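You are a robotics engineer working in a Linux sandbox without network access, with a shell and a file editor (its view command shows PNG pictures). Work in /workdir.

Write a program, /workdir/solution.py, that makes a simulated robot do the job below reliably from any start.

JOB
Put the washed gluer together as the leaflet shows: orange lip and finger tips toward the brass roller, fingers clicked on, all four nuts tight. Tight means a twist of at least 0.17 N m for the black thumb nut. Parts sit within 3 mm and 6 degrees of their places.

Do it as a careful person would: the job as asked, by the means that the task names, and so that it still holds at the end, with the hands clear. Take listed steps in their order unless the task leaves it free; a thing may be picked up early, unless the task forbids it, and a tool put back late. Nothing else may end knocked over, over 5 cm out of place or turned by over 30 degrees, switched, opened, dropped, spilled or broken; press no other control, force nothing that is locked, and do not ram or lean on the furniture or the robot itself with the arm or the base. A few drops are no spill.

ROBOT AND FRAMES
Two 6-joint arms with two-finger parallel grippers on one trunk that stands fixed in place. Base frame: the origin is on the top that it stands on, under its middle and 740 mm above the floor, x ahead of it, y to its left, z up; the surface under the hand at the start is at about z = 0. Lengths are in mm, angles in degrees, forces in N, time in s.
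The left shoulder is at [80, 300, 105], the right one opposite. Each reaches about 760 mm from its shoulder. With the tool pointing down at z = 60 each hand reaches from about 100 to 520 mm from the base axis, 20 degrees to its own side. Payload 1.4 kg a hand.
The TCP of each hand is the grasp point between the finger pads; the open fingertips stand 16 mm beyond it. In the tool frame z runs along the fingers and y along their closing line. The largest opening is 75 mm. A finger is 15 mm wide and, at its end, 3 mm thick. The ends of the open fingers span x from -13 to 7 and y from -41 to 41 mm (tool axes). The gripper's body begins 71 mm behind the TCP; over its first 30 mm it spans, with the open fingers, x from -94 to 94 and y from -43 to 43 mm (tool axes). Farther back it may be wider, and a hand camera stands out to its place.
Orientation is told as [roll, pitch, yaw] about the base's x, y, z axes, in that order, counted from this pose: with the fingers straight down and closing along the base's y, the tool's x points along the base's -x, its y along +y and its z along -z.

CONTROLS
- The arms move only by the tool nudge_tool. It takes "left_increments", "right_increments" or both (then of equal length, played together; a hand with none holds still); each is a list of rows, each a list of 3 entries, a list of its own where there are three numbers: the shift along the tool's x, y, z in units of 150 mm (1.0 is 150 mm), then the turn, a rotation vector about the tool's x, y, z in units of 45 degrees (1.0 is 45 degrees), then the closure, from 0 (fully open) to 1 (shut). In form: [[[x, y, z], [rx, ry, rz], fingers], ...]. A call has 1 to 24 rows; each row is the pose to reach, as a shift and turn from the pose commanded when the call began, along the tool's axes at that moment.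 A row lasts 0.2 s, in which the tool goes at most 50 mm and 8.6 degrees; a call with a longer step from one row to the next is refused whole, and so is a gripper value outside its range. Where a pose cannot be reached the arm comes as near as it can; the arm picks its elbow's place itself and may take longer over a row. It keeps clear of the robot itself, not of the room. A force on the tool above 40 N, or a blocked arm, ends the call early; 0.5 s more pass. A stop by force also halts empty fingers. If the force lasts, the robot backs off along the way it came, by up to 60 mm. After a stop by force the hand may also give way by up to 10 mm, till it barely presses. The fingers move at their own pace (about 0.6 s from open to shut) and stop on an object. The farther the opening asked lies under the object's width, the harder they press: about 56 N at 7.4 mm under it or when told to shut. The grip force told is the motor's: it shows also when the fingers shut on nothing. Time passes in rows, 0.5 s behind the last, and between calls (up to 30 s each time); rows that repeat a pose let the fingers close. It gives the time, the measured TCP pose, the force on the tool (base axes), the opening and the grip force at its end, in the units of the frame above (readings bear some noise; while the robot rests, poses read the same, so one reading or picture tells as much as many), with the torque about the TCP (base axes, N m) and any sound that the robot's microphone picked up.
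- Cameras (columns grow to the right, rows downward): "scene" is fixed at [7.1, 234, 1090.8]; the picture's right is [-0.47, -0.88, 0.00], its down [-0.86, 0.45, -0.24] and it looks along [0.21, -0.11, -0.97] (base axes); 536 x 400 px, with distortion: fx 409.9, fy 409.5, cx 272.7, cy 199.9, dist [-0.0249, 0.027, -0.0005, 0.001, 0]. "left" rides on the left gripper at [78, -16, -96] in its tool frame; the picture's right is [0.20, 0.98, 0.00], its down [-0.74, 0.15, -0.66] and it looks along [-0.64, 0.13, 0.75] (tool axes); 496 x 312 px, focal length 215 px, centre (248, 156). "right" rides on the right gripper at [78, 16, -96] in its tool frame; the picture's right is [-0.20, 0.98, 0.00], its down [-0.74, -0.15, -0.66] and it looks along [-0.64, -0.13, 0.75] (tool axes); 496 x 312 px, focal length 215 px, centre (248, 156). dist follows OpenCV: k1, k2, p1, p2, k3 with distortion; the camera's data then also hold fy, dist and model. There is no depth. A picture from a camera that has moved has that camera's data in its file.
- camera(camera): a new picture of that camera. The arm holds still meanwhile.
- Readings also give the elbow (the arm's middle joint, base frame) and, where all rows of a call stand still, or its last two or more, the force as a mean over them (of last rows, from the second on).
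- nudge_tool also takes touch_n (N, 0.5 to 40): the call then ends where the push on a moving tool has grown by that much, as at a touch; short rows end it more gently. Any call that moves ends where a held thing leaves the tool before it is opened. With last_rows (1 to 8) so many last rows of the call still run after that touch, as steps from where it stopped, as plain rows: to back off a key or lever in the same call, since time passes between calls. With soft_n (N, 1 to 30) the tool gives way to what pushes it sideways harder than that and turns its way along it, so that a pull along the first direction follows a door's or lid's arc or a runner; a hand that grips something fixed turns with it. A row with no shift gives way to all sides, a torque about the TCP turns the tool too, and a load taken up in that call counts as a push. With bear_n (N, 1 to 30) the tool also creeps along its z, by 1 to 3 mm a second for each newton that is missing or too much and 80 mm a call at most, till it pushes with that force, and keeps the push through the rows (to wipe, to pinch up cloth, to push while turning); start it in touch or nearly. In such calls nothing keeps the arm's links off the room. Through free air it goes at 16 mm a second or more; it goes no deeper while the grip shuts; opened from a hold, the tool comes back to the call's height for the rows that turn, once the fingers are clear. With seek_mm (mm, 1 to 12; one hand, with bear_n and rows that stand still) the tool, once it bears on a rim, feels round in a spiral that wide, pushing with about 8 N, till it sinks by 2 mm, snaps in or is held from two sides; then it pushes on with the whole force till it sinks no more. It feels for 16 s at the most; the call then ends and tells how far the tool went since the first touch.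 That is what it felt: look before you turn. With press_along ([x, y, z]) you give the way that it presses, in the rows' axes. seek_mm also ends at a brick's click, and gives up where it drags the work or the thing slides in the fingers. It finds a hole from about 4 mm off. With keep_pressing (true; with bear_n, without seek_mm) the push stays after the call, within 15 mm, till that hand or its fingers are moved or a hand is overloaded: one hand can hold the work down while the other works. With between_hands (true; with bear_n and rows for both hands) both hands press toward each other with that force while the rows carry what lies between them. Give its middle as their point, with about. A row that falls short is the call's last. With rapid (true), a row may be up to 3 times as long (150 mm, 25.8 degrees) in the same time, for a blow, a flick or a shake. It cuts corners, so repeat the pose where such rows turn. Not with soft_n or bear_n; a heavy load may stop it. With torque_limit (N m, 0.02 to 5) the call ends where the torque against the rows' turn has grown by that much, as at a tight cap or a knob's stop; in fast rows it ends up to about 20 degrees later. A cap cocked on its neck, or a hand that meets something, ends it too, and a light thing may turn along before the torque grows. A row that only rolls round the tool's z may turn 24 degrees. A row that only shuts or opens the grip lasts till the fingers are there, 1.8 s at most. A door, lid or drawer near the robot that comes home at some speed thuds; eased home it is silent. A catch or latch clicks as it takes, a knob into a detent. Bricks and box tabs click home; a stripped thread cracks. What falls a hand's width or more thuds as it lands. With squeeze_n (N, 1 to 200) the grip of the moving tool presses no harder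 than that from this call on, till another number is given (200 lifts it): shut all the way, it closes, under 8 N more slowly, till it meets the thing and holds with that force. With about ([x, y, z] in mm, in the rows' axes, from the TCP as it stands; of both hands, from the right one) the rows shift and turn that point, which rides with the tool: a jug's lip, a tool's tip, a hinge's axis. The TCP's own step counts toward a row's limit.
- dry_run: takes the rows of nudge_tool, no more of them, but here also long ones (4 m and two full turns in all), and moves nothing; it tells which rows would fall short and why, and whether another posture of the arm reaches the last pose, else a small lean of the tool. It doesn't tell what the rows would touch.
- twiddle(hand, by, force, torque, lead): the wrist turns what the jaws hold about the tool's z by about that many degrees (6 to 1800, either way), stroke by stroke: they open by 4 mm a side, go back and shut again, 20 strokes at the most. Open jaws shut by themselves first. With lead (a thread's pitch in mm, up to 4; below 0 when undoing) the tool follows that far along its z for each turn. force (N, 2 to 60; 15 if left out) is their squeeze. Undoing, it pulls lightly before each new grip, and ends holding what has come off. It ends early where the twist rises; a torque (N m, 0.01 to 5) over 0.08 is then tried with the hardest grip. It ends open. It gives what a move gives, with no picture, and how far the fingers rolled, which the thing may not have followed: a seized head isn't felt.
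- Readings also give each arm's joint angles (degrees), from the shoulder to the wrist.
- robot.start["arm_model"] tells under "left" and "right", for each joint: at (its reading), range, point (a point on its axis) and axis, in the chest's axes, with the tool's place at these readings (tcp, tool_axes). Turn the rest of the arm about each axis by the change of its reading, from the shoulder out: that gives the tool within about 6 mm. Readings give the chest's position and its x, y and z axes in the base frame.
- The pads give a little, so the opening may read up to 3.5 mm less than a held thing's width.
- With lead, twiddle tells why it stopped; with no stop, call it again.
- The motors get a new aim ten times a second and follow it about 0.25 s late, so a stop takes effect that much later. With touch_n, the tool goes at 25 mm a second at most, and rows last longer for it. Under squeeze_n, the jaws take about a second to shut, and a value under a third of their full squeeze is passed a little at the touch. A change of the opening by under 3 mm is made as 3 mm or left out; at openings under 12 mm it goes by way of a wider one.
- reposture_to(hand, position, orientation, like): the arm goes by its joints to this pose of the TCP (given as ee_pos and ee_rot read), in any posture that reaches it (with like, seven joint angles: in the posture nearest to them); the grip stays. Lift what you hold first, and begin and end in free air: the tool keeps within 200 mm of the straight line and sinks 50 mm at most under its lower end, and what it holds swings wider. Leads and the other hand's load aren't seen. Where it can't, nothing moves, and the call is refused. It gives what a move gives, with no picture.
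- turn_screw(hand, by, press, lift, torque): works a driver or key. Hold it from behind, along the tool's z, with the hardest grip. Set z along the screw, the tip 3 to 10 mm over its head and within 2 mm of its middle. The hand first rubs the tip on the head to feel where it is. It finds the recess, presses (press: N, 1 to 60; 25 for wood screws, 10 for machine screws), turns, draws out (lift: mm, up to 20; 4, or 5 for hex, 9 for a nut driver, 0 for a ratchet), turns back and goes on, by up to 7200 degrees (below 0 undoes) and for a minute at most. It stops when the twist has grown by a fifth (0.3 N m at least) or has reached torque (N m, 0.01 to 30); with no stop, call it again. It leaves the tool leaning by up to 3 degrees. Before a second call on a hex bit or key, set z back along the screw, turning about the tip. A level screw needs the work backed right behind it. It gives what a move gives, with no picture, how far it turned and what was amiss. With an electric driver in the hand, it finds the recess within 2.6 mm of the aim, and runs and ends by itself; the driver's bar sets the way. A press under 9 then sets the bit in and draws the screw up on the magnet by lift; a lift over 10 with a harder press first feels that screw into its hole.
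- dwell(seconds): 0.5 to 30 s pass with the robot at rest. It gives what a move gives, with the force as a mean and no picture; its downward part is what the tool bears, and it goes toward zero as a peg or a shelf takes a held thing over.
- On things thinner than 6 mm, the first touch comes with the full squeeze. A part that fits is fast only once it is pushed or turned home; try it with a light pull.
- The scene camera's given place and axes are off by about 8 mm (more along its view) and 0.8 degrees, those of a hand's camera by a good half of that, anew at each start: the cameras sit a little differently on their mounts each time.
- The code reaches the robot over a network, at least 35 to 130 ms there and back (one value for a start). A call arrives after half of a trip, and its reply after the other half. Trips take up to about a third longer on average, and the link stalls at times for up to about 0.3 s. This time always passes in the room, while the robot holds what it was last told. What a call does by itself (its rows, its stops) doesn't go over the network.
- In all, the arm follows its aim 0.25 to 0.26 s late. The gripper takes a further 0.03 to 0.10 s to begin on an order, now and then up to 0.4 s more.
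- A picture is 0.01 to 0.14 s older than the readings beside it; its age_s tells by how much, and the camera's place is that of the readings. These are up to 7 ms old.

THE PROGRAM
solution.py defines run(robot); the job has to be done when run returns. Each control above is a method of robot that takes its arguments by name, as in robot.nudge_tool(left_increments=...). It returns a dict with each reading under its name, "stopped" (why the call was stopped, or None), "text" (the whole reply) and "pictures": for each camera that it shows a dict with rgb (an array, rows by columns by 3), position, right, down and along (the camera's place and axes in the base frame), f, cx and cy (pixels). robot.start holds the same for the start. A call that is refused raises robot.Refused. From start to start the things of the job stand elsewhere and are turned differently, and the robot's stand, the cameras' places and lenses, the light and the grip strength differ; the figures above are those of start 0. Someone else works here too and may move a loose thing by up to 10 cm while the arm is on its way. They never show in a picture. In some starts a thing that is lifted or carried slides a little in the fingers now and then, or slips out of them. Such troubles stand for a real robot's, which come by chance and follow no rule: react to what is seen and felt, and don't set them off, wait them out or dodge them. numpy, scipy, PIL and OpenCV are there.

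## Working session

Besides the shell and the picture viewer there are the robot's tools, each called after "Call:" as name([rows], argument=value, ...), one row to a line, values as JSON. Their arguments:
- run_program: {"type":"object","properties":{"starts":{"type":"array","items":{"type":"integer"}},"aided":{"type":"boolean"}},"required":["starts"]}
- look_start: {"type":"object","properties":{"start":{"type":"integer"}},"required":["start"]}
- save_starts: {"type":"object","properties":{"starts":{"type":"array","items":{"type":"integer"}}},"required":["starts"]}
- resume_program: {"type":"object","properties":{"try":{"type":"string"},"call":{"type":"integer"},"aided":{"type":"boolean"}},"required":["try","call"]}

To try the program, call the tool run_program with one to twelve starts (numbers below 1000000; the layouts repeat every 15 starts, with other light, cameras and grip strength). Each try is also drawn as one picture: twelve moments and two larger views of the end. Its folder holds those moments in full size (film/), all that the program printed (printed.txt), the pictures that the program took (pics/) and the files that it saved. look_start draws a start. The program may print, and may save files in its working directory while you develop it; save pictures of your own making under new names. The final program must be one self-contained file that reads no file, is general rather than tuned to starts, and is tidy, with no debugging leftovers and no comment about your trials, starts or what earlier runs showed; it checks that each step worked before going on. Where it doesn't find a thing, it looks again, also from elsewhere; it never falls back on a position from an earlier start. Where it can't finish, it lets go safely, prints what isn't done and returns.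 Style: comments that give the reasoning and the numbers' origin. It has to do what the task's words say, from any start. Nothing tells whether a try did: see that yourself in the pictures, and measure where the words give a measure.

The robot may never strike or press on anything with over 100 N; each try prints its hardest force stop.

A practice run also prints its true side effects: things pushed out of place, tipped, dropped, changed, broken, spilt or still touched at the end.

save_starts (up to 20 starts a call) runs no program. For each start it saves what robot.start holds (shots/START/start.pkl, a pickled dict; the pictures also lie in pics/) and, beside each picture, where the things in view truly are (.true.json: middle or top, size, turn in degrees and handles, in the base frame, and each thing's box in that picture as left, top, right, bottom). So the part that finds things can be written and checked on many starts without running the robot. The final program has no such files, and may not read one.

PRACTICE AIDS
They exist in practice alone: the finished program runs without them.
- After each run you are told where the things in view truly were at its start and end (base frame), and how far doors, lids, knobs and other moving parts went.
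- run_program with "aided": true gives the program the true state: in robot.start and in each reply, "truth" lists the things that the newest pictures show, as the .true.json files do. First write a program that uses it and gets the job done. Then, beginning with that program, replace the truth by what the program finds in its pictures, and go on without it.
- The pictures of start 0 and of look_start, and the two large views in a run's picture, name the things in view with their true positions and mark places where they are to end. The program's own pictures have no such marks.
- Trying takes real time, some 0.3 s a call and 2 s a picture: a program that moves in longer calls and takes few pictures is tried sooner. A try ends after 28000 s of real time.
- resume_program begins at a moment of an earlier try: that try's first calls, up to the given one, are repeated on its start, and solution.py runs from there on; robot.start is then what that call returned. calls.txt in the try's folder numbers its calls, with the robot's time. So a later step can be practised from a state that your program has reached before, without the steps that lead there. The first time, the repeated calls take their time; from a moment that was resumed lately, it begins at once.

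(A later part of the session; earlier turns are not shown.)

```bash
cd /workdir && cat src/p6_plans.py src/p7_handling.py
```

```text
# ---------------------------------------------------------------------------------------------
# Choosing grips
# ---------------------------------------------------------------------------------------------

PICK_GAP, RELEASE_GAP = 12.0, 6.0  # by how much the fingers stand wider than the part
HOVER = 45.0  # the fingertips then clear the tallest loose part


class Grip:
    """A way of holding a part: the arm, and the tool's pose in the part's axes."""

    def __init__(self, arm, kind, tips, yaw, lean):
        self.arm, self.kind, self.tips, self.lean, self.key = arm, kind, tips, lean, (arm.side, tips, yaw, lean)
        # A fingertip is 10.8 mm wide, with its middle at (1.6, 0, 16) in the tool's axes.
        corner = 5.4 * abs(np.sin(np.radians(lean)))
        self.tool = shift(*tips) @ tool_pose((0, 0, corner), yaw + 90 * (kind.across == "x"), lean) @ shift(-1.6, 0, -16)

    def cost(self, pose, rise, gap_width, obstacles):
        """How awkward it is to hold the part at this pose and to lift it by `rise`; infinite if it cannot be done."""
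        tool = pose @ self.tool
        low = self.arm.joints_for(tool, spare=2.5)
        high = None if low is None else self.arm.joints_for(raised(tool, rise), low, spare=2.5)
        if high is None:
            return np.inf
        opening = min(OPEN, self.kind.width + gap_width)
        room = min(clearance(hand_bodies(raised(tool, height), opening), obstacles, 6.0)
                   for height in np.linspace(0, rise, 4))
        if room < 0.5:
            return np.inf
        spare = min(self.arm.spare(low), self.arm.spare(high))
        far = norm(tool[:2, 3] - self.arm.foot[:2])  # a stretched arm is softer, a folded one meets its own foot
        off_centre = norm(self.tips[:2]) / 12
        return (self.lean / 25) ** 2 + 4 / spare + 1 / room + (far / 450) ** 4 + (150 / far) ** 4 + off_centre


class Plan:
    """One move of a part: the grip, and where the part is put down (`seated` if that is in the gluer)."""

    def __init__(self, cost, part, grip, target, seated):
        self.cost, self.part, self.grip, self.target, self.seated = cost, part, grip, target, seated


class Planner:
    def __init__(self, bench):
        self.bench = bench

    def grips(self, kind):
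        yaws = range(0, 360, 180 if kind.period else 45)
        return [Grip(arm, kind, tips, yaw, lean) for arm in self.bench.arms for tips in kind.tips
                for yaw in yaws for lean in range(-42, 43, 7)]

    def next_move(self, kind, seat):
        """The best way to get one of the loose parts of a kind to its seat, or else toward it."""
        bench, grips = self.bench, self.grips(kind)
        seats = [bench.frame @ seat @ each for each in kind.turns()]
        obstacles = bench.obstacles()
        endings = {}
        for grip in grips:
            cost, k = min((grip.cost(pose, kind.entry + 14, RELEASE_GAP, obstacles), k) for k, pose in enumerate(seats))
            if cost < np.inf:
                endings[grip] = cost, seats[k]
        starts = [(grip.cost(part.pose, HOVER, PICK_GAP, bench.obstacles([part])), part, grip)
                  for part in bench.parts if part.kind is kind and not part.fitted
                  for grip in grips if grip.key not in part.refused]
        starts = sorted((start for start in starts if start[0] < np.inf), key=lambda start: start[0])
        plans = [Plan(cost + endings[grip][0], part, grip, endings[grip][1], True)
                 for cost, part, grip in starts if grip in endings]
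        # From a hand that leans far, the camera sees the seat too flatly: a stop on the way is better.
        upright = [plan for plan in plans if abs(plan.grip.lean) <= 21]
        if upright:
            return min(upright, key=lambda plan: plan.cost)
        final_grips = sorted(endings, key=lambda grip: endings[grip][0])
        plans += self.relays(starts, [grip for grip in final_grips if abs(grip.lean) <= 21 or not plans][:3])
        if not plans:
            raise Trouble("there is no way to take it there")
        return min(plans, key=lambda plan: (plan.seated, plan.cost))

    def relays(self, starts, final_grips):
        """Moves to spots on the table from which one of the final grips can take the part on."""
        plans = []
        for cost, part, grip in starts[:6] if final_grips else ():
            obstacles = self.bench.obstacles([part])
            for spot in self.free_spots(part, (grip.arm, final_grips[0].arm)):
                for yaw in range(0, 360, 20):
                    pose = spot @ turn(yaw=yaw)
                    total = cost + grip.cost(pose, HOVER, RELEASE_GAP, obstacles)
                    if total < np.inf:
                        total += min(each.cost(pose, HOVER, PICK_GAP, obstacles) for each in final_grips)
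                    if total < np.inf:
                        plans.append(Plan(total, part, grip, pose, False))
                if len(plans) > 8:
                    return plans
        return plans

    def free_spots(self, part, arms):
        """Spots of bare table, the handiest for these arms first."""
        bench, top = self.bench, self.bench.bare
        gone = top.footprint([(each.shape, each.first_pose) for each in bench.parts], 12)
        free = ((cv2.medianBlur(top.bare.astype(np.uint8), 5) | gone) > top.footprint(bench.obstacles([part])))
        room = cv2.distanceTransform(free.astype(np.uint8), cv2.DIST_L2, 5) * top.CELL
        spots = []
        for row, column in np.argwhere(room[::10, ::10] > norm(part.shape.corners[:, :2], axis=1).max() + 8) * 10:
            point = top.CORNER + top.CELL * np.array([row, column])
            far = [norm(point - arm.foot[:2]) for arm in arms]
            if point[0] > 130 and min(far) > 180:
                spots.append((max(far) - 2 * min(room[row, column], 50), shift(*point)))
        return [spot for _, spot in sorted(spots, key=lambda item: item[0])[:12]]
# ---------------------------------------------------------------------------------------------
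# Picking up and putting in
# ---------------------------------------------------------------------------------------------

# Offsets (mm) to try when a part does not go in; the fits leave about 0.5 mm each way.
SEARCH = [(0, 0), (0, 0), (0, 0.8), (0, -0.8), (0.8, 0), (-0.8, 0), (0, 1.6), (0, -1.6), (0.9, 0.9), (-0.9, -0.9),
          (0.9, -0.9), (-0.9, 0.9), (1.6, 0), (-1.6, 0)]
PADS = (1.6, 0, 9)  # the middle of the fingertips' hold, in the tool's axes


class Handler:
    def __init__(self, bench):
        self.bench = bench

    # Measuring

    def see_frame(self, view, extra=()):
        """The frame's pose in the axes of this picture, in which the arm's remaining errors cancel."""
        bench = self.bench
        fit = view.fit(FRAME, bench.frame, sigmas(1.5, 0.3), view.tool, bench.assembly() + list(extra), (4, 3, 2, 1.5, 1.5))
        note('  frame', fit.share, fit.count, untwist(inv(view.tool) @ fit.pose @ inv(bench.frame) @ view.tool) * U)  # dbg
        return fit.pose if fit.share > 0.4 else bench.frame

    def see_lying(self, view, part, reach):
        """Refines the pose of a loose part."""
        others = self.bench.obstacles([part])
        rest = min(part.kind.rests, key=lambda z: abs(z - part.pose[2, 3]))
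        fit = lying(view, part.kind, [shift(*part.pose[:2, 3], rest) @ turn(yaw=yaw_of(part.pose))], reach, reach, others)
        note('  lying', fit.share, fit.likeness, fit.count, untwist(inv(part.pose) @ fit.pose) * U)  # dbg
        if fit.likeness < 0.5:
            self.bench.lose(part, part.pose)
            raise Trouble("it is not where it was")
        part.pose = fit.pose

    def see_held(self, view, part):
        """Finds a held part's place in the hand. Flat pads leave it free to slide in x and z and to swing about y."""
        expected = view.tool @ part.grasped
        sight = view.tool @ shift(*PADS) @ turn(pitch=-35)  # its z is the camera's line of sight
        # Blur changes a small part's size by 1 to 3 %, so its distance is trusted to the grasp, not to the picture.
        still = view.fit(part.shape, view.tool @ part.in_hand, sigmas((1, 0.3, 0.2), (0.5, 1, 0.5)), sight, expected=expected)
        step = min(4, np.degrees(2 / part.shape.radius))
        swung = [view.tool @ about(PADS, turn(pitch=angle)) @ part.grasped for angle in grid(15, step, [[1]])[:, 0]]
        starts = view.sweep(part.shape, swung, grid(9, 1.0, view.tool[:3, [0, 2]].T), count=5)
        slid = max((view.fit(part.shape, start, sigmas((3, 0.3, 1.5), (0.7, 4, 0.7)), sight, expected=expected)
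                    for start in starts), key=lambda fit: fit.share)
        fit = slid if slid.share > still.share + 0.1 else still
        note('  held', 'SLID' if fit is slid else '', '%.0f/%.0f' % (100 * still.share, 100 * slid.share), untwist(inv(sight) @ fit.pose @ inv(expected) @ sight) * U)  # dbg
        part.in_hand = inv(view.tool) @ fit.pose
        if fit is slid:
            part.grasped = part.in_hand

    def see_seat(self, view, part, seat):
        """The pose of a part's seat in the axes of this picture."""
        held = [(part.shape, view.tool @ part.in_hand if part.pose is None else part.pose)]
        frame = self.see_frame(view, held)
        if part.kind is FINGER:  # the peg bar has 0.8 mm of play, which the pegs share
            bar = frame @ PEG_BAR.seats[0]
            others = held + [(FRAME, frame)] + self.bench.assembly(but=PEG_BAR)
            fit = view.fit(PEG_BAR.shape, bar, sigmas((0.5, 0.8, 0.4), (0.2, 0.5, 0.2)), others=others)
            note('  pegs', fit.share, fit.count, untwist(inv(bar) @ fit.pose) * U)  # dbg
            frame = fit.pose @ inv(PEG_BAR.seats[0])
        return frame @ seat

    # Picking up

    def pick(self, part, grip):
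        bench, arm, kind = self.bench, grip.arm, part.kind
        bench.make_room(arm)
        bench.travel(arm, arm.needs(raised(part.pose @ grip.tool, HOVER)))
        arm.set_grip(kind.width + PICK_GAP)
        self.see_lying(arm.picture(), part, 7)
        arm.go(raised(part.pose @ grip.tool, 6))
        self.see_lying(arm.picture(), part, 3)
        arm.straight(part.pose @ grip.tool, step=3)
        note('  at grasp', arm.lag)  # dbg
        arm.set_grip(0)
        note('  closed', arm.opening, arm.lag, DEV['reply'][arm.side + '_finger_force'])  # dbg
        if not kind.width - 4 < arm.opening < kind.width + 3:
            raise Trouble("the fingers did not get hold of it")
        # The pads centre the part and square it up.
        slack = untwist(inv(arm.pose) @ part.pose @ grip.tool)
        part.in_hand = part.grasped = twist(slack * [1, 0, 1, 0, 1, 0]) @ inv(grip.tool)
        arm.held, part.pose, part.taken_from = part, None, part.pose
        arm.weight, arm.load_point = kind.weight, moved(part.in_hand, part.shape.centre)
        arm.go(raised(arm.pose_at(arm.goal), HOVER), tolerance=1.2)
        note('  lifted', arm.weight, arm.opening)  # dbg
        self.see_held(arm.picture(), part)

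    # Putting down

    def let_go(self, arm, pose, rise):
        part = arm.held
        arm.goal, arm.weight, arm.trim = arm.q, 0.0, np.zeros(6)
        arm.send([arm.aim_for(arm.goal)] * 2)
        arm.set_grip(part.kind.width + RELEASE_GAP)
        arm.held, part.pose, arm.load_point = None, pose, np.zeros(3)
        note('  released', arm.lag)  # dbg
        arm.rise(rise)

    def put_down(self, arm, pose):
        part = arm.held
        self.bench.travel(arm, arm.needs(raised(pose, HOVER) @ inv(part.in_hand)))
        self.see_held(arm.picture(), part)
        arm.go(raised(pose, 8) @ inv(part.in_hand))
        arm.straight(raised(pose, -3) @ inv(part.in_hand), step=3)
        note('  down', arm.lag)  # dbg
        self.let_go(arm, shift(*(arm.pose @ part.in_hand)[:2, 3], pose[2, 3]) @ turn(yaw=yaw_of(pose)), HOVER)

    def line_up(self, arm, seat, offset):
        """Brings the held part to an offset from its seat (frame's axes), and gives the seat's pose as this arm sees it."""
        part, target = arm.held, self.bench.frame @ seat
        for _ in range(3):
            arm.go(offset @ target @ inv(part.in_hand), tolerance=1.2)
            view = arm.picture()
            self.see_held(view, part)
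            target = self.see_seat(view, part, seat)
            distance, angle = gap(offset @ target, view.tool @ part.in_hand)
            note('  line up', untwist(inv(offset @ target) @ view.tool @ part.in_hand) * U)  # dbg
            if distance < 3 and angle < 1.5:
                break
        return target

    def height_over(self, arm, target):
        return (inv(target) @ arm.pose @ arm.held.in_hand)[2, 3]

    def one_end_first(self, arm, target):
        """Gets a bar or roller between the cheeks, which leave it less than 1 mm to either side and have no lead-in.

        Tipped by 3.5 degrees, one end goes in while the other is 10 mm higher. Slid against the low end's cheek,
        the part has all its play at the other end.
        """
        part, kind = arm.held, arm.held.kind
        ways = []
        for end in SIGNS:
            steps = [(-3, kind.entry + 10, 3.5), (-3, kind.ledge - 0.5, 3.5), (3.5, kind.ledge - 0.5, 3.5),
                     (2.5, kind.ledge - 6, 0), (0, kind.ledge - 6, 0)]
            way = [target @ shift(0, end * y, z) @ turn(roll=-end * tip) @ inv(part.in_hand) for y, z, tip in steps]
            joints = [arm.joints_for(tool, arm.goal) for tool in way]
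            if all(q is not None for q in joints):
                ways.append((min(arm.spare(q) for q in joints), end, way))
        if not ways:
            raise Trouble("it is out of reach")
        _, end, way = max(ways)
        arm.go(way[0], tolerance=0.8)
        log = []  # dbg
        for tool in way[1:]:
            arm.straight(tool, step=2.5)
            log.append('%.1f,%.1f,%.1f,%.1f' % tuple((untwist(inv(target) @ arm.pose @ arm.held.in_hand) * U)[:4]))  # dbg
        note('  end first', end, *log)  # dbg

    def sink(self, arm, target):
        """Lowers the held part onto its seat with a few newtons, shaking it where it is held up."""
        stalls, height = 0, self.height_over(arm, target)
        log = []  # dbg
        while stalls < 3 and height > 1.0:
            # The arm yields 2 mm to a newton, so 9 mm of lead press with 4.5 N at most.
            goal = max(height - 9, -3)
            arm.straight(raised(target, goal) @ inv(arm.held.in_hand), step=3, push=1.5 * stalls, shake=stalls > 0)
            before, height = height, self.height_over(arm, target)
            stalls = 0 if height < before - 5 else stalls + 1
            log.append('%.1f,%.1f,%.1f' % tuple(untwist(inv(target) @ arm.pose @ arm.held.in_hand)[:3]))  # dbg
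        note('  sink', *log)  # dbg
        return height

    def feel_along(self, arm, target, height):
        """Slides a part that stands on its peg to and fro along the line of sight, where its place is least sure."""
        along = arm.pose[:3, 0] * [1, 1, 0]
        log = []  # dbg
        for reach in (4, -5, 6, 0):
            arm.straight(shift(*along / norm(along) * reach) @ raised(target, height) @ inv(arm.held.in_hand), step=1, push=1.5)
            log.append('%.1f,%.1f,%.1f' % tuple(untwist(inv(target) @ arm.pose @ arm.held.in_hand)[:3]))  # dbg
            if self.height_over(arm, target) < height - 2:
                break
        note('  feel', *log)  # dbg
        return self.sink(arm, target)

    def click_on(self, arm, target):
        """Presses a finger onto its peg, harder and harder till it snaps. Gives whether it did."""
        arm.snapped, force = False, 4.0
        while force < 30 and not arm.snapped:
            force += 3
            arm.follow([arm.goal] * 2, push=force)
        note('  push', force, arm.snapped, untwist(inv(target) @ arm.pose @ arm.held.in_hand) * U)  # dbg
        for force in np.arange(force, 0, -4):
            arm.follow([arm.goal], push=force)
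        return arm.snapped

    def approach(self, arm, seat):
        kind = arm.held.kind
        offset = shift(*self.bench.frame[:3, 0] * kind.aside) @ shift(z=kind.entry + 14)
        self.bench.travel(arm, arm.needs(offset @ self.bench.frame @ seat @ inv(arm.held.in_hand)))
        self.line_up(arm, seat, offset)

    def insert(self, arm, seat, depth=1.5):
        part, kind = arm.held, arm.held.kind
        self.approach(arm, seat)
        for dx, dy in SEARCH:
            target = shift(dx, dy) @ self.line_up(arm, seat, shift(z=kind.entry + (10 if kind.ledge else 5)))
            if kind.ledge:
                self.one_end_first(arm, target)
            else:
                arm.go(raised(target, kind.entry + 4) @ inv(part.in_hand), tolerance=0.5)
            height = self.sink(arm, target)
            if kind is FINGER:
                if height > 3.5:
                    height = self.feel_along(arm, target, height)
                if height < 4 and self.click_on(arm, target):
                    return target
            elif height <= depth:
                return target
        raise Trouble("it does not go in")

    def check_seated(self, arm, part, seat):
        view = arm.picture()
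        target = self.see_seat(view, part, seat)
        others = [(FRAME, target @ inv(seat))] + self.bench.assembly()
        fit = view.fit(part.shape, target, sigmas(2, 2), others=others, reaches=(4, 3, 2, 1.5, 1.5))
        note('  seated', fit.share, fit.count, untwist(inv(target) @ fit.pose) * U)  # dbg

    def recover(self):
        """Leaves both hands empty and in free air, whatever went wrong."""
        for arm in self.bench.arms:
            part = arm.held
            if part:
                arm.set_grip(arm.grip)
                if "left the tool" in arm.stop or abs(arm.opening - part.kind.width) > 4:
                    self.bench.lose(part, arm.pose @ part.in_hand)
                    arm.held, arm.weight, arm.trim, arm.load_point = None, 0.0, np.zeros(6), np.zeros(3)
                else:
                    self.put_down(arm, part.taken_from)
            elif arm.grip == 0:
                arm.set_grip(arm.opening + PICK_GAP)
            arm.stop = ""
```

```bash
cd /workdir && cat e2.py src/dev.py ss.py nn.py dv.py t16.py t17.py t23.py
```

```text
def nut_test(b, h, arm, seat, hard):
    part = arm.held; obst = b.obstacles()
    centre = (b.frame @ seat)[:3, 3]
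    def ok(yaw):
        tool = shift(*centre) @ turn(yaw=yaw) @ inv(part.in_hand)
        return arm.joints_for(raised(tool, 26), spare=2) is not None and arm.joints_for(tool, spare=2) is not None and clearance(hand_bodies(tool, 33), obst) > 1.5
    yaws = [y for y in range(-360, 361, 5) if ok(y)]
    r = max(np.split(yaws, np.flatnonzero(np.diff(yaws) > 5) + 1), key=len); lo, hi = r[0], r[-1]
    mid = (lo + hi) / 2; lo, hi = max(lo, mid - 75), min(hi, mid + 75)
    note('  range', lo, hi)
    s = inv(b.frame) @ shift(*centre) @ turn(yaw=hi)
    t = h.insert(arm, s, 8.5); height = h.height_over(arm, t); c = t[:3, 3]
    def at(yaw, z): return shift(*c) @ shift(z=z) @ turn(yaw=yaw) @ inv(part.in_hand)
    def arc(a, b_, z, push=0.0, step=7):
        path = [arm.goal]
        for y in np.linspace(a, b_, int(abs(a - b_) / step) + 2)[1:]: path.append(arm.joints_for(at(y, z), path[-1], 0))
        arm.follow(path[1:], push)
    def see():
        v = arm.picture(); tt = h.see_seat(v, part, s)
        f = max([v.fit(NUT.shape, raised(tt, z), sigmas((0.5, 0.5, 3), 1)) for z in range(0, 15, 2)], key=lambda f: f.share)
        return (f.pose[:3, 3] - tt[:3, 3]), f.share
    tight = 0; hs = []; sqs = (15, 25, 35, 200, 200, 200) if hard else (15, 25, 35)
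    for k in range(45):
        sq = 200 if k == 0 else sqs[tight]
        if k: arm.set_grip(0, sq)
        log = []; ys = np.linspace(hi, lo, 4) if not tight else [hi, hi - 2, hi - 4, hi - 6, hi - 9, hi - 15, hi - 30, hi - 60]
        for a, b_ in zip(ys, ys[1:]):
            arc(a, b_, height, 2.0 if k < 2 else 0.5); log.append('%.0f' % (100 * arm.torque))
        force = DEV['reply'][arm.side + '_finger_force']
        arm.send([arm.aim_for(arm.q)]); arm.set_grip(33)
        arc(ys[-1], hi, height, step=8)
        p, share = see(); height = p[2]; hs.append(height)
        note('  stroke', k, sq, '%.0fN' % force, *log, 'h', '%d' % (100 * p[2]), '%d' % (100 * share))
        if tight or (k > 3 and height < 2 and hs[-3] - height < 0.25): tight += 1
        if tight >= len(sqs): break
        arm.straight(at(hi, height))
    arm.held, part.pose, part.fitted, arm.weight = None, shift(*c), True, 0.0
    arm.set_grip(33); arm.rise(25)

@guarded
def run(robot):
    b = Bench(robot); h = Handler(b); pl = Planner(b)
    DEV['world'] = lambda: dict(frame=b.frame, parts=[(p.kind.name, p.pose, p.in_hand, p.fitted) for p in b.parts], leaflet=[p for _, p in b.leaflet])
    b.begin()
    for k in PAN,BRONZE_BEARING,BRASS_ROLLER,WIPER,PEG_BAR,FINGER,NYLON_BEARING,BLACK_ROLLER,CAP,NUT,PLATE:
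        for n, seat in enumerate(k.seats):
            for i in range(5):
              try:
                if b.missing(k): b.look_round(k, b.last_seen.get(k, b.frame[:3, 3]))
                p = pl.next_move(k, seat); arm = p.grip.arm
                note('==', k.name, p.grip.key, p.seated, untwist(p.target)*U)
                h.pick(p.part, p.grip)
                if not p.seated:
                    h.put_down(arm, p.target); continue
                s = inv(b.frame) @ p.target
                if k is NUT:
                    nut_test(b, h, arm, seat, n == 1); break
                t = h.insert(arm, s)
                h.let_go(arm, p.target, k.entry + 14)
                h.check_seated(arm, p.part, s); p.part.fitted = True
                break
              except Trouble as e:
                note('TROUBLE', e); h.recover()
    for a in b.arms: b.park(a)
import os, pickle, time, sys
np.set_printoptions(precision=2, suppress=True, linewidth=200)
cv2.setNumThreads(1)
U = np.array([1, 1, 1, 57.2958, 57.2958, 57.2958])
DEV = dict(n=0, robot=None, calls=0, t0=time.time(), live=False, truth=None, clock=0)
def note(*a):
    if not DEV['live']: return
    s = ' '.join(f'{x:.2f}' if isinstance(x, (float, np.floating)) else str(x) for x in a)
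    with open('notes.txt', 'a') as f: f.write(f"[{DEV['calls']} p{DEV['n']-1}] {s}\n")
def keep(arm, view):
    if not DEV['live']: return
    os.makedirs('views', exist_ok=True)
    d = dict(side=arm.side, q=view.q, opening=view.opening, tool=view.tool, mount=arm.mount, errors=arm.errors, truth=DEV['truth'], pic={k: v for k, v in DEV['pic'].items() if k != 'rgb'},
             png=cv2.imencode('.png', view.rgb)[1], world=DEV['world']() if 'world' in DEV else None)
    pickle.dump(d, open(f"views/{DEV['n']:03d}.pkl", 'wb')); DEV['n'] += 1
class Spy:
    def __init__(s, r): s.r = r; s.start = r.start; s.Refused = r.Refused; DEV['live'] = True
    def __getattr__(s, name):
        def call(**k):
            DEV['calls'] += 1
            r = getattr(s.r, name)(**k)
            if name == 'camera': DEV['truth'] = r.get('truth'); DEV['pic'] = r['pictures'][k['camera']]
            else:
                DEV['clock'] = r.get('clock', DEV['clock']); DEV['reply'] = r
                for l in r['text'].split('\n'):
                    if any(w in l for w in ('sound', 'heard', 'click', 'thud', 'crack', 'microphone')) and 'snap' not in l: note('SOUND', l)
            return r
        return call
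def guarded(f):
    def run(robot):
        import traceback
        try: f(Spy(robot))
        except Exception: note('CRASH', traceback.format_exc()); print('CRASH', traceback.format_exc().splitlines()[-1])
        note('cpu', time.process_time(), 'real', time.time() - DEV['t0'], 'clock', DEV['clock'])
    return run
"""one line a move: ss.py run start..."""
import sys,re,ld
for st in sys.argv[2:]:
    t=open(ld.rundir(int(sys.argv[1]),int(st))+'/notes.txt').read(); out=[]
    for blk in re.split(r'\n(?=\[\d+ p-?\d+\] ==)',t)[1:]:
        L=blk.split('\n'); m=re.search(r"p(\d+)\] == (.*) \('(.).*, (-?\d+)\) (\w)",L[0])
        s=f"p{m[1]} {m[2][:9]} {m[3]}{m[4]}{'' if m[5]=='T' else ' relay'}"
        num=lambda l:[float(x) for x in re.findall(r'-?\d+\.?\d*',l.split(']',1)[1])]
        fr=[num(l)[0] for l in L if '  frame' in l]
        if fr: s+=' f%.0f'%(100*min(fr))
        for l in L:
            if ' sink ' in l and num(l): s+=' s%.1f'%num(l)[-1]
            if ' feel ' in l: s+=' F%.1f'%num(l)[-1]
            if ' push ' in l: s+=' P%.0f%s'%(num(l)[0],'+' if 'True' in l else '-')
            if 'SLID' in l and max(map(abs,num(l)[2:]))>1.5: s+=' SLID(%.0f,%.0f,%.0f)'%tuple(num(l)[i] for i in (2,4,6))
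            if ' seated ' in l: s+=' seat'+re.sub(r'\s+',' ',re.sub(r'(\.\d)\d',r'\1',l.split('seated')[1].replace('0.','.')))
            if any(w in l for w in ('TROUBLE','SOUND','CRASH','tight')): s+=' | '+l.split(']',1)[1][:60].strip()
        out.append(s)
    print('---',st); print('\n'.join(out))
"""compact notes: nt.py run start [regex] [from-regex]"""
import sys,re,ld
t=open(ld.rundir(int(sys.argv[1]),int(sys.argv[2]))+'/notes.txt').read()
pat=sys.argv[3] if len(sys.argv)>3 else '==|TROUBLE|CRASH|sink|seated|SOUND|STOP|lifted|push|stock|cpu'
t=t[re.search(sys.argv[4] if len(sys.argv)>4 else '==',t).start():]
if len(sys.argv)>5: t=t[:re.search(sys.argv[5],t).start()]
for l in t.split('\n'):
    if re.search(pat,l):
        l=re.sub(r'-?\d+\.\d+',lambda m:('%.1f'%float(m[0])).replace('-0.0','0').replace('.0',''),l) if 'share' not in pat else l
        if '==' not in l and 'TROUBLE' not in l: l=re.sub(r'^\[\d+ (p\d+)\]',r'\1',l)
        print(re.sub(r' +',' ',l).replace('[ ','[')[:170])
from prog import *
import ld, time, pickle
from ld import grid as tiles, save, vd, nviews, small
def bench(st):
    class R: start=ld.start(st%15)
    return Bench(R)
def load(run,st,n,b=None,cal=None):
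    d=vd(run,st,n); v=View(dict(d['pic'],rgb=d['rgb'])); v.q,v.opening,v.tool=d['q'],d['opening'],d['tool']; v.side=d['side']; v.truth=d['truth']; v.d=d
    v.camera=v.tool@d['mount']; v.blockers=hand_bodies(inv(d['mount']),v.opening)[:3]
    if b is not None:
        v.arm=b.arms[d['side']=='right']; v.arm.mount_camera(v)
    return v
def draw(v,items,k=2,others=(),crop=None,gamma=.7):
    im=cv2.resize(ld.gam(v.rgb,gamma),None,fx=k,fy=k,interpolation=cv2.INTER_CUBIC); cols=[(255,255,0),(255,0,255),(0,255,255),(255,0,0),(255,255,255)]; pts=[]
    for i,(s,p) in enumerate(items):
        rows=v.visible_edges(s,p,[o for o in others if o[1] is not p])
        uv=(v.project_edges(rows,p)[1]+.5)*k if len(rows) else []
        for x,y in uv: im[int(y),int(x)]=cols[i%5]; pts.append((x,y))
    if crop is not None:
        c=(v.pixels(moved(inv(v.camera),np.array([crop[0]],float)))[0]*k).astype(int); w,h=crop[1]*k//2,crop[2]*k//2
        im=np.pad(im,((2000,2000),(2000,2000),(0,0)))[2000+c[1]-h:2000+c[1]+h,2000+c[0]-w:2000+c[0]+w]
    return np.ascontiguousarray(im[::-1,::-1])
def calibrated(run,st):
    b=bench(st); c=pickle.load(open(ld.rundir(run,st)+'/cal.pkl','rb')); b.frame=c['frame']
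    for a,e,m in zip(b.arms,c['errors'],c['mounts']): a.set_errors(e); a.mount=m
    return b
def all_truth(run,st):
    T={}
    for n in range(nviews(run,st)):
        for t in vd(run,st,n)['truth'] or []: T[t['name'],tuple(t['centre'])]=t
    return list(T.values())
def stocked(run,st):
    b=calibrated(run,st); V=[load(run,st,n,b) for n in range(nviews(run,st))]; V=[v for v in V if v.opening>70]
    L,P=pickle.load(open(ld.rundir(run,st)+'/found.pkl','rb')); K={k.name:k for k in KINDS}
    if run==12:
        for v in V: v.camera=raised(v.camera,2.1)
        for a in b.arms:
            e=a.errors.copy(); e[14]+=2.1; a.set_errors(e)
    b.leaflet=[(LEAFLET,l) for l in L]; b.parts=[Part(K[n],p) for n,p in P]; b.bare=Overhead(V,0)
    b.fixtures += [(CRADLE, part.pose) for part in b.parts if part.kind in (BRASS_ROLLER, BLACK_ROLLER)]
    return b
KN={k.name:k for k in KINDS}
def scene(v):
    w=v.d['world']; items=[(FRAME,w['frame'])]; held=None
    for n,p,ih,f in w['parts']:
        if p is None: held=(KN[n].shape,v.tool@ih)
        elif f: items.append((KN[n].shape,p))
    return items,held
"""kinematic mock: checks that every planned move has a free way"""
from dv import *
import sys
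ORDER=PAN,BRONZE_BEARING,BRASS_ROLLER,WIPER,PEG_BAR,FINGER,NYLON_BEARING,BLACK_ROLLER,CAP,NUT,PLATE
def mock(b):
    b.robot_allows=lambda *a:True
    for a in b.arms:
        def send(aims,a=a): a.q=a.goal
        a.send=send; a.aim_known=True
        a.goal=a.q=a.joints_for(tool_pose(a.foot + [250, a.sign * 60, 185], a.sign * 14, 15))
def test(run,st):
    b=stocked(run,st); mock(b); pl=Planner(b); out=f'{st} '; t0=time.time()
    def tr(a,pose,tag):
        nonlocal out
        q=a.needs(pose)
        try: b.travel(a,q)
        except Trouble as e:
            out+=f'!{tag}'; 
            if len(sys.argv)>2: print(tag,[len(b.column(a,e)) for e in (a.goal,q)],a.goal,q)
            a.goal=a.q=q
    for k in ORDER:
        out+=f'|{k.name.split()[0][:5]} '
        for seat in k.seats:
            for i in range(3):
                try: p=pl.next_move(k,seat)
                except Trouble as e: out+='FAIL '; break
                a=p.grip.arm; part=p.part
                try: b.make_room(a)
                except Trouble: out+='!park'
                tr(a,raised(part.pose@p.grip.tool,HOVER),'to'); a.opening=k.width; a.held=part; part.in_hand=inv(p.grip.tool); part.pose=None
                tr(a,raised(p.target@p.grip.tool,k.entry+14 if p.seated else HOVER),'carry'); a.held=None; a.opening=k.width+6
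                part.pose=p.target; part.fitted=p.seated; out+=f"{a.side[0].upper()}{p.grip.lean}"+(' ' if p.seated else '>')
                if p.seated: break
    return out+f' {time.time()-t0:.0f}s'
if __name__=='__main__':
    from multiprocessing import Pool
    J=[(13,s) for s in (17,18,19,24,26,28,29)]+[(12,s) for s in (15,16,20,21,22,23,25,27)]
    for o in Pool(2).starmap(test,J[:int(sys.argv[1])]): print(o)
from dv import *
import sys
run,st=int(sys.argv[1]),int(sys.argv[2]); ims=[]
k=int(os.environ.get('K',2)); w,h=map(int,os.environ.get('WH','496,312').split(','))
for n in map(int,sys.argv[3:]):
    v=load(run,st,n); items,held=scene(v)
    crop=None if w==496 else (moved(v.tool,(0,0,float(os.environ.get("Z",20)))),w,h)
    if not os.environ.get('ONLY')=='fit': ims.append(draw(v,[],k=k,gamma=.6,crop=crop))
    al=items+([held] if held else [])
    if not os.environ.get('ONLY')=='raw': ims.append(draw(v,al,k=k,others=al,gamma=.6,crop=crop))
save('a',tiles(ims,int(os.environ.get('C',2))))
from dv import *
b=bench(21)
F=None
v=load(19,21,9); f=max([v.fit(FRAME,p,sigmas(15,5),v.tool,reaches=(8,8,6,6,5,4,3,2,1.5,1.5)) for g in frame_guesses(v)[:10] for p in v.slide(FRAME,[g],30)],key=lambda f:f.share); F=shift(*f.pose[:2,3])@turn(yaw=yaw_of(f.pose)); print(f.share,untwist(F)*U)
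ims=[]
for n in (20,24,28):
    v=load(19,21,n); t=time.time()
    for name,depths,tilts,reach,count in (('a',(0,),(-5,0,5),36,4),('b',(-15,0,15),(-5,0,5),50,8),('c',(-20,0,20),(-6,-2,2,6),60,8)):
        poses=[shift(*v.camera[:3,2]*d)@about(v.tool[:3,3],turn(a,bb))@F@turn(yaw=y) for d in depths for a in tilts for bb in tilts for y in tilts]
        fits=[v.fit(FRAME,p,sigmas(15,5),v.tool,reaches=(8,8,6,6,5,4,3,2,1.5,1.5)) for p in v.slide(FRAME,poses,reach,count=count)]
        f=max(fits,key=lambda f:f.share); print(n,name,np.round([x.share for x in fits],2),untwist(inv(F)@f.pose)*U,'%.1f'%(time.time()-t)); t=time.time()
    ims.append(draw(v,[(FRAME,F),(FRAME,f.pose)],k=2))
save('a',tiles(ims[:2],2))
```

```bash
cd /workdir; python3 nn.py 19 19 '==|stroke|range|TROUBLE|STOP|sink' '== thumb' | cut -c1-110 | head -70
```

```text
== thumb nut ('left', (0, 0, 2), 315, 7) True [377.9 152.1 99.8 0. 0. 45.5]
p146 range -55 95
p148 sink 0.5,0,11.2 -0.8,-0.1,6.5 -0.1,-0.6,5.8 -0.9,0,5.8
p149 stroke 0 200 51N 5 7 4 h 613 95
p150 stroke 1 15 11N 11 2 8 h 568 96
p151 stroke 2 15 12N 10 8 7 h 515 95
p152 stroke 3 15 11N 8 10 11 h 468 89
p153 stroke 4 15 12N 7 11 6 h 435 96
p154 stroke 5 15 12N 5 7 7 h 401 92
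p155 stroke 6 15 12N 9 8 7 h 359 93
p156 stroke 7 15 12N 8 6 0 h 319 94
p157 stroke 8 15 12N 9 2 6 h 284 95
p158 stroke 9 15 10N 9 8 9 h 229 96
p159 stroke 10 15 13N 4 4 2 h 185 93
p160 stroke 11 15 9N 7 9 9 h 162 96
p161 stroke 12 15 13N 5 8 8 h 116 95
p162 stroke 13 15 12N 5 8 4 h 65 91
p163 stroke 14 15 14N 8 5 22 h 40 92
p164 stroke 15 15 11N 28 11 24 h 41 96
p165 stroke 16 25 26N 20 30 41 28 39 32 29 h 43 94
p166 stroke 17 35 29N 18 17 10 22 57 43 37 h 45 94
[877 p166] == thumb nut ('left', (0, 0, 2), 315, 7) True [321.9 151.6 99.8 0. 0. 45.5]
p169 range -60 90
p171 sink -1,0.2,8.3 -0.3,-0.1,6.6 -1.1,0.4,6 -0.3,-0.1,5.9
p172 stroke 0 200 50N 6 8 9 h 604 82
p173 stroke 1 15 10N 6 4 6 h 577 88
p174 stroke 2 15 13N 3 4 7 h 527 83
p175 stroke 3 15 10N 9 8 6 h 471 92
p176 stroke 4 15 12N 7 6 8 h 450 90
p177 stroke 5 15 11N 7 9 4 h 374 80
p178 stroke 6 15 13N 4 3 6 h 336 81
p179 stroke 7 15 12N 7 15 6 h 301 91
p180 stroke 8 15 12N 10 12 6 h 274 86
p181 stroke 9 15 13N 9 3 9 h 218 85
p182 stroke 10 15 13N 11 3 7 h 188 86
p183 stroke 11 15 12N 5 6 9 h 155 83
p184 stroke 12 15 12N 6 4 13 h 107 90
p185 stroke 13 15 13N 10 4 9 h 67 86
p186 stroke 14 15 15N 7 17 27 h 40 86
p187 stroke 15 15 13N 14 16 20 h 31 81
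p188 stroke 16 15 14N 15 10 19 h 22 89
p189 stroke 17 25 24N 30 16 30 20 19 26 18 h 36 90
p190 stroke 18 35 33N 24 47 30 35 39 13 32 h 31 86
p191 stroke 19 200 51N 28 35 46 51 61 55 74 h 36 83
p192 stroke 20 200 51N 16 16 20 19 48 57 73 h 38 91
p193 stroke 21 200 51N 32 25 14 17 39 62 75 h 42 83
[1125 p193] == thumb nut ('right', (0, 0, 2), 45, 14) True [379.5 -27.9 99.8 0. 0. -44.5]
p196 range -70 55
p198 sink 0.1,0.6,7.2 0.3,0.1,6.7 0.4,0.7,6.3 0.5,1,6.1
p199 stroke 0 200 52N 10 10 9 h 693 81
p200 stroke 1 15 12N 9 14 12 h 568 76
p201 stroke 2 15 12N 9 8 8 h 604 78
p202 stroke 3 15 13N 9 15 7 h 531 80
p203 stroke 4 15 12N 11 12 5 h 522 75
p204 stroke 5 15 13N 6 11 14 h 574 78
p205 stroke 6 15 13N 12 8 8 h 505 76
p206 stroke 7 15 13N 7 5 7 h 373 85
p207 stroke 8 15 13N 7 9 4 h 494 78
p208 stroke 9 15 13N 5 11 9 h 545 75
p209 stroke 10 15 14N 13 7 11 h 400 77
p210 stroke 11 15 11N 10 7 6 h 832 59
p211 stroke 12 15 14N 6 8 9 h 342 70
p212 stroke 13 15 11N 9 6 11 h 229 71
p213 stroke 14 15 14N 11 3 13 h 247 71
p214 stroke 15 15 12N 12 13 10 h 183 80
p215 stroke 16 15 13N 7 6 3 h 188 71
p216 stroke 17 15 12N 9 27 25 h 202 90
p217 stroke 18 15 13N 13 29 22 h 190 76
p218 stroke 19 25 21N 7 1 4 32 33 35 32 h 61 85
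p219 stroke 20 35 27N 13 24 20 17 10 30 8 h 2 78
```

```bash
cd /workdir && python3 ss.py 19 15 19 23 | cut -c1-150; cat t19.py; tail -5 runs/019_start15/notes.txt
```

```text
--- 15
p26 glue pan l7 f60 SLID(0,2,-0) s0.1 seat .7 206 [-.4 .3 .6 .8 .1 .0]
p33 bronze be l7 f90 s0.3 seat .9 189 [-.1 -.3 .0 .4 -.5 .4]
p39 bronze be l0 relay
p43 bronze be r7 f73 s-0.1 seat .8 211 [-.1 -.3 .2 -.0 .7 -.1]
p49 brass rol l7 f62 s-0.3 seat .9 241 [ .4 .4 -.0 .4 -.0 -.0]
p55 wiper bar r7 f86 s-1.1 seat .9 229 [-.0 -.6 -1.0 .7 .7 .1]
p61 peg bar r14 f33 SLID(-1,-3,-0) | TROUBLE the way is out of reach
p67 peg bar r14 f34 SLID(1,-2,0) | TROUBLE the way is out of reach
p73 peg bar r14 f38 SLID(-1,2,0) s0.1 seat .3 203 [-.5 -.2 -.0 .3 .1 -.9]
p79 brass fin r14 f40 s0.7 P19+ seat .9 161 [ 1.6 -.9 -1.0 -1.3 -.4 -.1]
p86 brass fin r21 f63 s3.7 F4.2 s3.3 P31- s4.0 F-0.1 P19+ seat .9 162 [ 2.0 -.1 -1.3 -.0 .0 -.1]
p94 brass fin r-7 relay
p98 brass fin l7 f84 s1.6 P16+ seat .9 183 [ 1.0 .7 -.5 -.5 -.8 -.0]
p104 nylon bea r0 relay
p108 nylon bea l7 f90 s0.6 seat .9 261 [-.5 -.4 .7 -.0 -.1 .2 ]
p114 nylon bea r7 f63 SLID(-2,-4,-0) s-1.4 seat .8 284 [-1. .3 1.0 .3 .3 -.5]
p121 black rol l7 f88 s0.0 seat .7 227 [.3 1.4 2.1 1.1 . .3]
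p127 red cap l7 f75 s0.4 seat .9 224 [ 2.0 -.0 2.1 -1.4 -.5 .1]
p133 red cap r7 f68 s-1.1 seat .7 222 [-.1 -.1 -.0 -.6 -1.0 -.4]
p140 thumb nut l14 f66 s11.7 s11.1 s11.2 s6.1
p167 thumb nut l7 f77 s6.2
p193 thumb nut r14 f61 s6.5
p218 thumb nut l14 f85 s6.0
p251 feed plat r7 f84 SLID(-1,5,-1) s-2.5 seat .7 325 [ .3 -1.1 -1.6 -1.3 -.3 .1]
--- 19
p32 glue pan l7 f90 SLID(0,2,-0) s-1.1 seat .7 238 [ .5 -.2 -.5 -.6 -1.4 -.5]
p38 bronze be l7 | TROUBLE it is not where it was
p44 bronze be l7 f85 s-0.8 seat .8 196 [ .0 -.2 .2 .2 -.5 .2]
p50 bronze be l14 f87 s-1.0 seat .9 146 [-.6 -.8 -.6 -1.0 .7 -.1]
p56 brass rol l7 f85 s-0.9 seat .9 187 [ .3 .3 -.7 -.0 -.0 -.1]
p63 wiper bar r7 f84 SLID(2,2,-2) s0.5 seat .8 194 [ .0 .1 -1.9 1.2 .0 -.0]
p69 peg bar r21 f56 SLID(3,2,0) s0.5 seat .8 204 [ .9 .1 -.3 .4 -.3 .1]
p76 brass fin r14 f43 SLID(-0,1,-6) SLID(-0,1,8) s0.9 P22+ seat .8 161 [ 1.5 -.4 -1.2 .5 .2 .9]
p84 brass fin r21 f74 SLID(0,1,-3) s0.7 P13+ seat .8 172 [ 2.4 -.5 -1.7 -.1 -.3 -.0]
p91 brass fin l14 relay
p95 brass fin l7 f87 s0.7 P22+ seat .9 168 [ 1. .4 -.6 .5 -.7 -.3]
p101 nylon bea r0 relay
p105 nylon bea l7 f81 s-0.3 seat .8 260 [ .7 .5 1.2 -.0 -. .3]
p111 nylon bea r14 f54 s0.1 seat .8 263 [ .2 .1 -.3 .5 -.3 .4]
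p117 black rol l7 | TROUBLE stopped in row 5 (left hand): the held thing left t
p125 black rol l7 f95 SLID(4,-4,-4) SLID(0,-3,1) s0.2 seat .8 163 [ .7 -.8 -.8 .6 -.0 .1]
p131 red cap l7 f80 s0.7 seat .8 224 [-1.5 -.7 1.8 .2 .8 .6]
p137 red cap r14 f71 s-0.3 seat .9 216 [-.2 .9 -.3 2.2 -.2 -.4]
p143 thumb nut l7 f86 s5.8
p166 thumb nut l7 f85 s5.9
p193 thumb nut r14 f57 s6.1
p219 thumb nut l14 f85 s4.9 | TROUBLE stopped in row 6 (left hand): the held thing left t | TROUBLE there is no way to take it there | TROUBLE there i
p318 feed plat l7 f67 s-0.6 seat .9 338 [ .4 -.4 -1.4 -.4 .4 .1]
from dv import *
# stroke ranges for the nuts
for run,st in ((13,18),(12,15),(12,22)):
    b=stocked(run,st); print(st,b.frame[:2,3],yaw_of(b.frame))
    b.parts=[]
    for k in (CAP,BLACK_ROLLER):
        for s in k.seats: b.parts.append(Part(k,b.frame@s))
    for seat in NUT.seats:
        obst=b.obstacles()+[(NUT.shape,raised(b.frame@s,0)) for s in NUT.seats if s is not seat]
        for arm in b.arms:
            out=[]
            for lean in range(-28,29,7):
                g=Grip(arm,NUT,(0,0,3),0,lean); ok=[]
                for yaw in range(-200,201,10):
                    p=raised(b.frame@seat,10)@turn(yaw=yaw+arm.bearing_of((b.frame@seat)[:3,3]))@g.tool
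                    q=arm.joints_for(p,spare=3)
                    if q is not None and clearance(hand_bodies(raised(p,-10),32),obst)>2 and abs(yaw)<180: ok.append(yaw)
                if ok:
                    runs=np.split(ok,np.flatnonzero(np.diff(ok)>10)+1); r=max(runs,key=len); out.append(f'{lean}:{r[0]}..{r[-1]}')
            if out: print(seat[:2,3],arm.side,' '.join(out))
[1744 p256]   sink -0.0,0.7,7.0 0.5,0.1,6.2 0.4,-0.7,-2.5
[1746 p256]   released [ 0.45 -0.9  -0.63]
[1748 p257]   frame 0.87 30 [-0.6   0.17 -0.66  0.05 -0.06 -0.03]
[1748 p257]   seated 0.79 325 [ 0.34 -1.13 -1.69 -1.38 -0.33  0.18]
[1750 p257] cpu 156.76 real 4847.32 clock 2815.10Traceback (most recent call last):
  File "/workdir/ss.py", line 17, in <module>
    if any(w in l for w in ('TROUBLE','SOUND','CRASH','tight')): s+=' | '+l.split(']',1)[1][:60].strip()
                                                                          ~~~~~~~~~~~~~~^^^
IndexError: list index out of range
```

```bash
cd /workdir && python3 nn.py 19 19 'stroke|range|TROUBLE|STOP|sink|line up|held' 'p219\] ==' | cut -c1-130 | head -50; grep -n -i "left the tool" -r runs/019_start19/calls.txt | head; ls runs/019_start19; sed -n 1,12p runs/019_start19/calls.txt | cut -c1-200
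```

```text
p222 held 90/90 [0.2 -0.1 0 0.1 0 -0.1]
p222 range -120 15
p223 held 87/88 [0.2 -0.1 0 0.1 -0.2 -0.1]
p223 line up [1.1 -0.7 0.2 -0.1 -0.1 -0.1]
p224 held 86/88 [0.3 0 0 0 0.1 0]
p224 line up [1.2 1.6 -2.7 0.5 0.5 0]
p225 held 80/82 [0.2 -0.1 -0. 0.1 -0.1 -0.1]
p225 line up [-0.6 -0.7 0.6 -0.2 0.1 -0.3]
p225 sink 0,0,6.7 -1.5,-1,6.2 0.2,-0.3,5.3 -0.6,-0.6,4.9
p226 stroke 0 200 51N 5 8 1 h 588 89
p227 stroke 1 15 12N 5 7 2 h 558 89
p228 stroke 2 15 13N 3 10 8 h 481 86
p229 stroke 3 15 13N 9 11 5 h 460 86
p230 stroke 4 15 14N 11 10 6 h 415 90
p231 stroke 5 15 13N 9 11 3 h 409 91
p232 stroke 6 15 13N 11 6 8 h 381 83
p233 stroke 7 15 13N 9 10 8 h 326 81
p234 stroke 8 15 13N 8 9 4 h 277 80
p235 stroke 9 15 11N 8 5 3 h 251 83
p236 stroke 10 15 14N 10 6 10 h 212 83
p237 stroke 11 15 13N 10 6 11 h 171 86
p238 stroke 12 15 13N 1 10 2 h 124 90
p239 stroke 13 15 12N -4 6 7 h 71 88
p240 stroke 14 15 13N 12 6 9 h 42 81
p241 stroke 15 15 13N 12 6 6 h 16 83
p242 stroke 16 15 12N 11 7 18 h -2 86
p242 STOP left stopped in row 6 (left hand): the held thing left the tool; the commanded pose is now the measured one []
[1542 p242] TROUBLE stopped in row 6 (left hand): the held thing left the tool; the commanded pose is now the measured one
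[1608 p261] TROUBLE there is no way to take it there
[1671 p280] TROUBLE there is no way to take it there
[1733 p299] TROUBLE there is no way to take it there
[1795 p318] TROUBLE there is no way to take it there
p321 held SLID 80/92 [0.8 0 1.5 0.3 -0.9 0.1]
p322 held 95/95 [-0. 0.2 0 0 0.1 0]
p322 line up [0 -0.2 -0.3 0.5 0.1 0]
p323 held 95/96 [0. 0.2 -0.1 0.1 0.1 -0.1]
p323 line up [-0.7 0. 0.8 0.3 0.1 -0.1]
p323 sink 0.9,0.1,5.4 0.7,-0.2,-0.6
calls.txt
film
film.png
notes.txt
pics
printed.txt
solution.py
views
1 1.4 s nudge_tool
2 2.2 s reposture_to
3 3.6 s nudge_tool
4 4.5 s reposture_to
5 4.9 s dry_run
6 7.7 s nudge_tool
7 7.8 s camera
8 9.4 s nudge_tool
9 9.6 s camera
10 11.0 s nudge_tool
11 11.1 s camera
12 12.5 s nudge_tool
```

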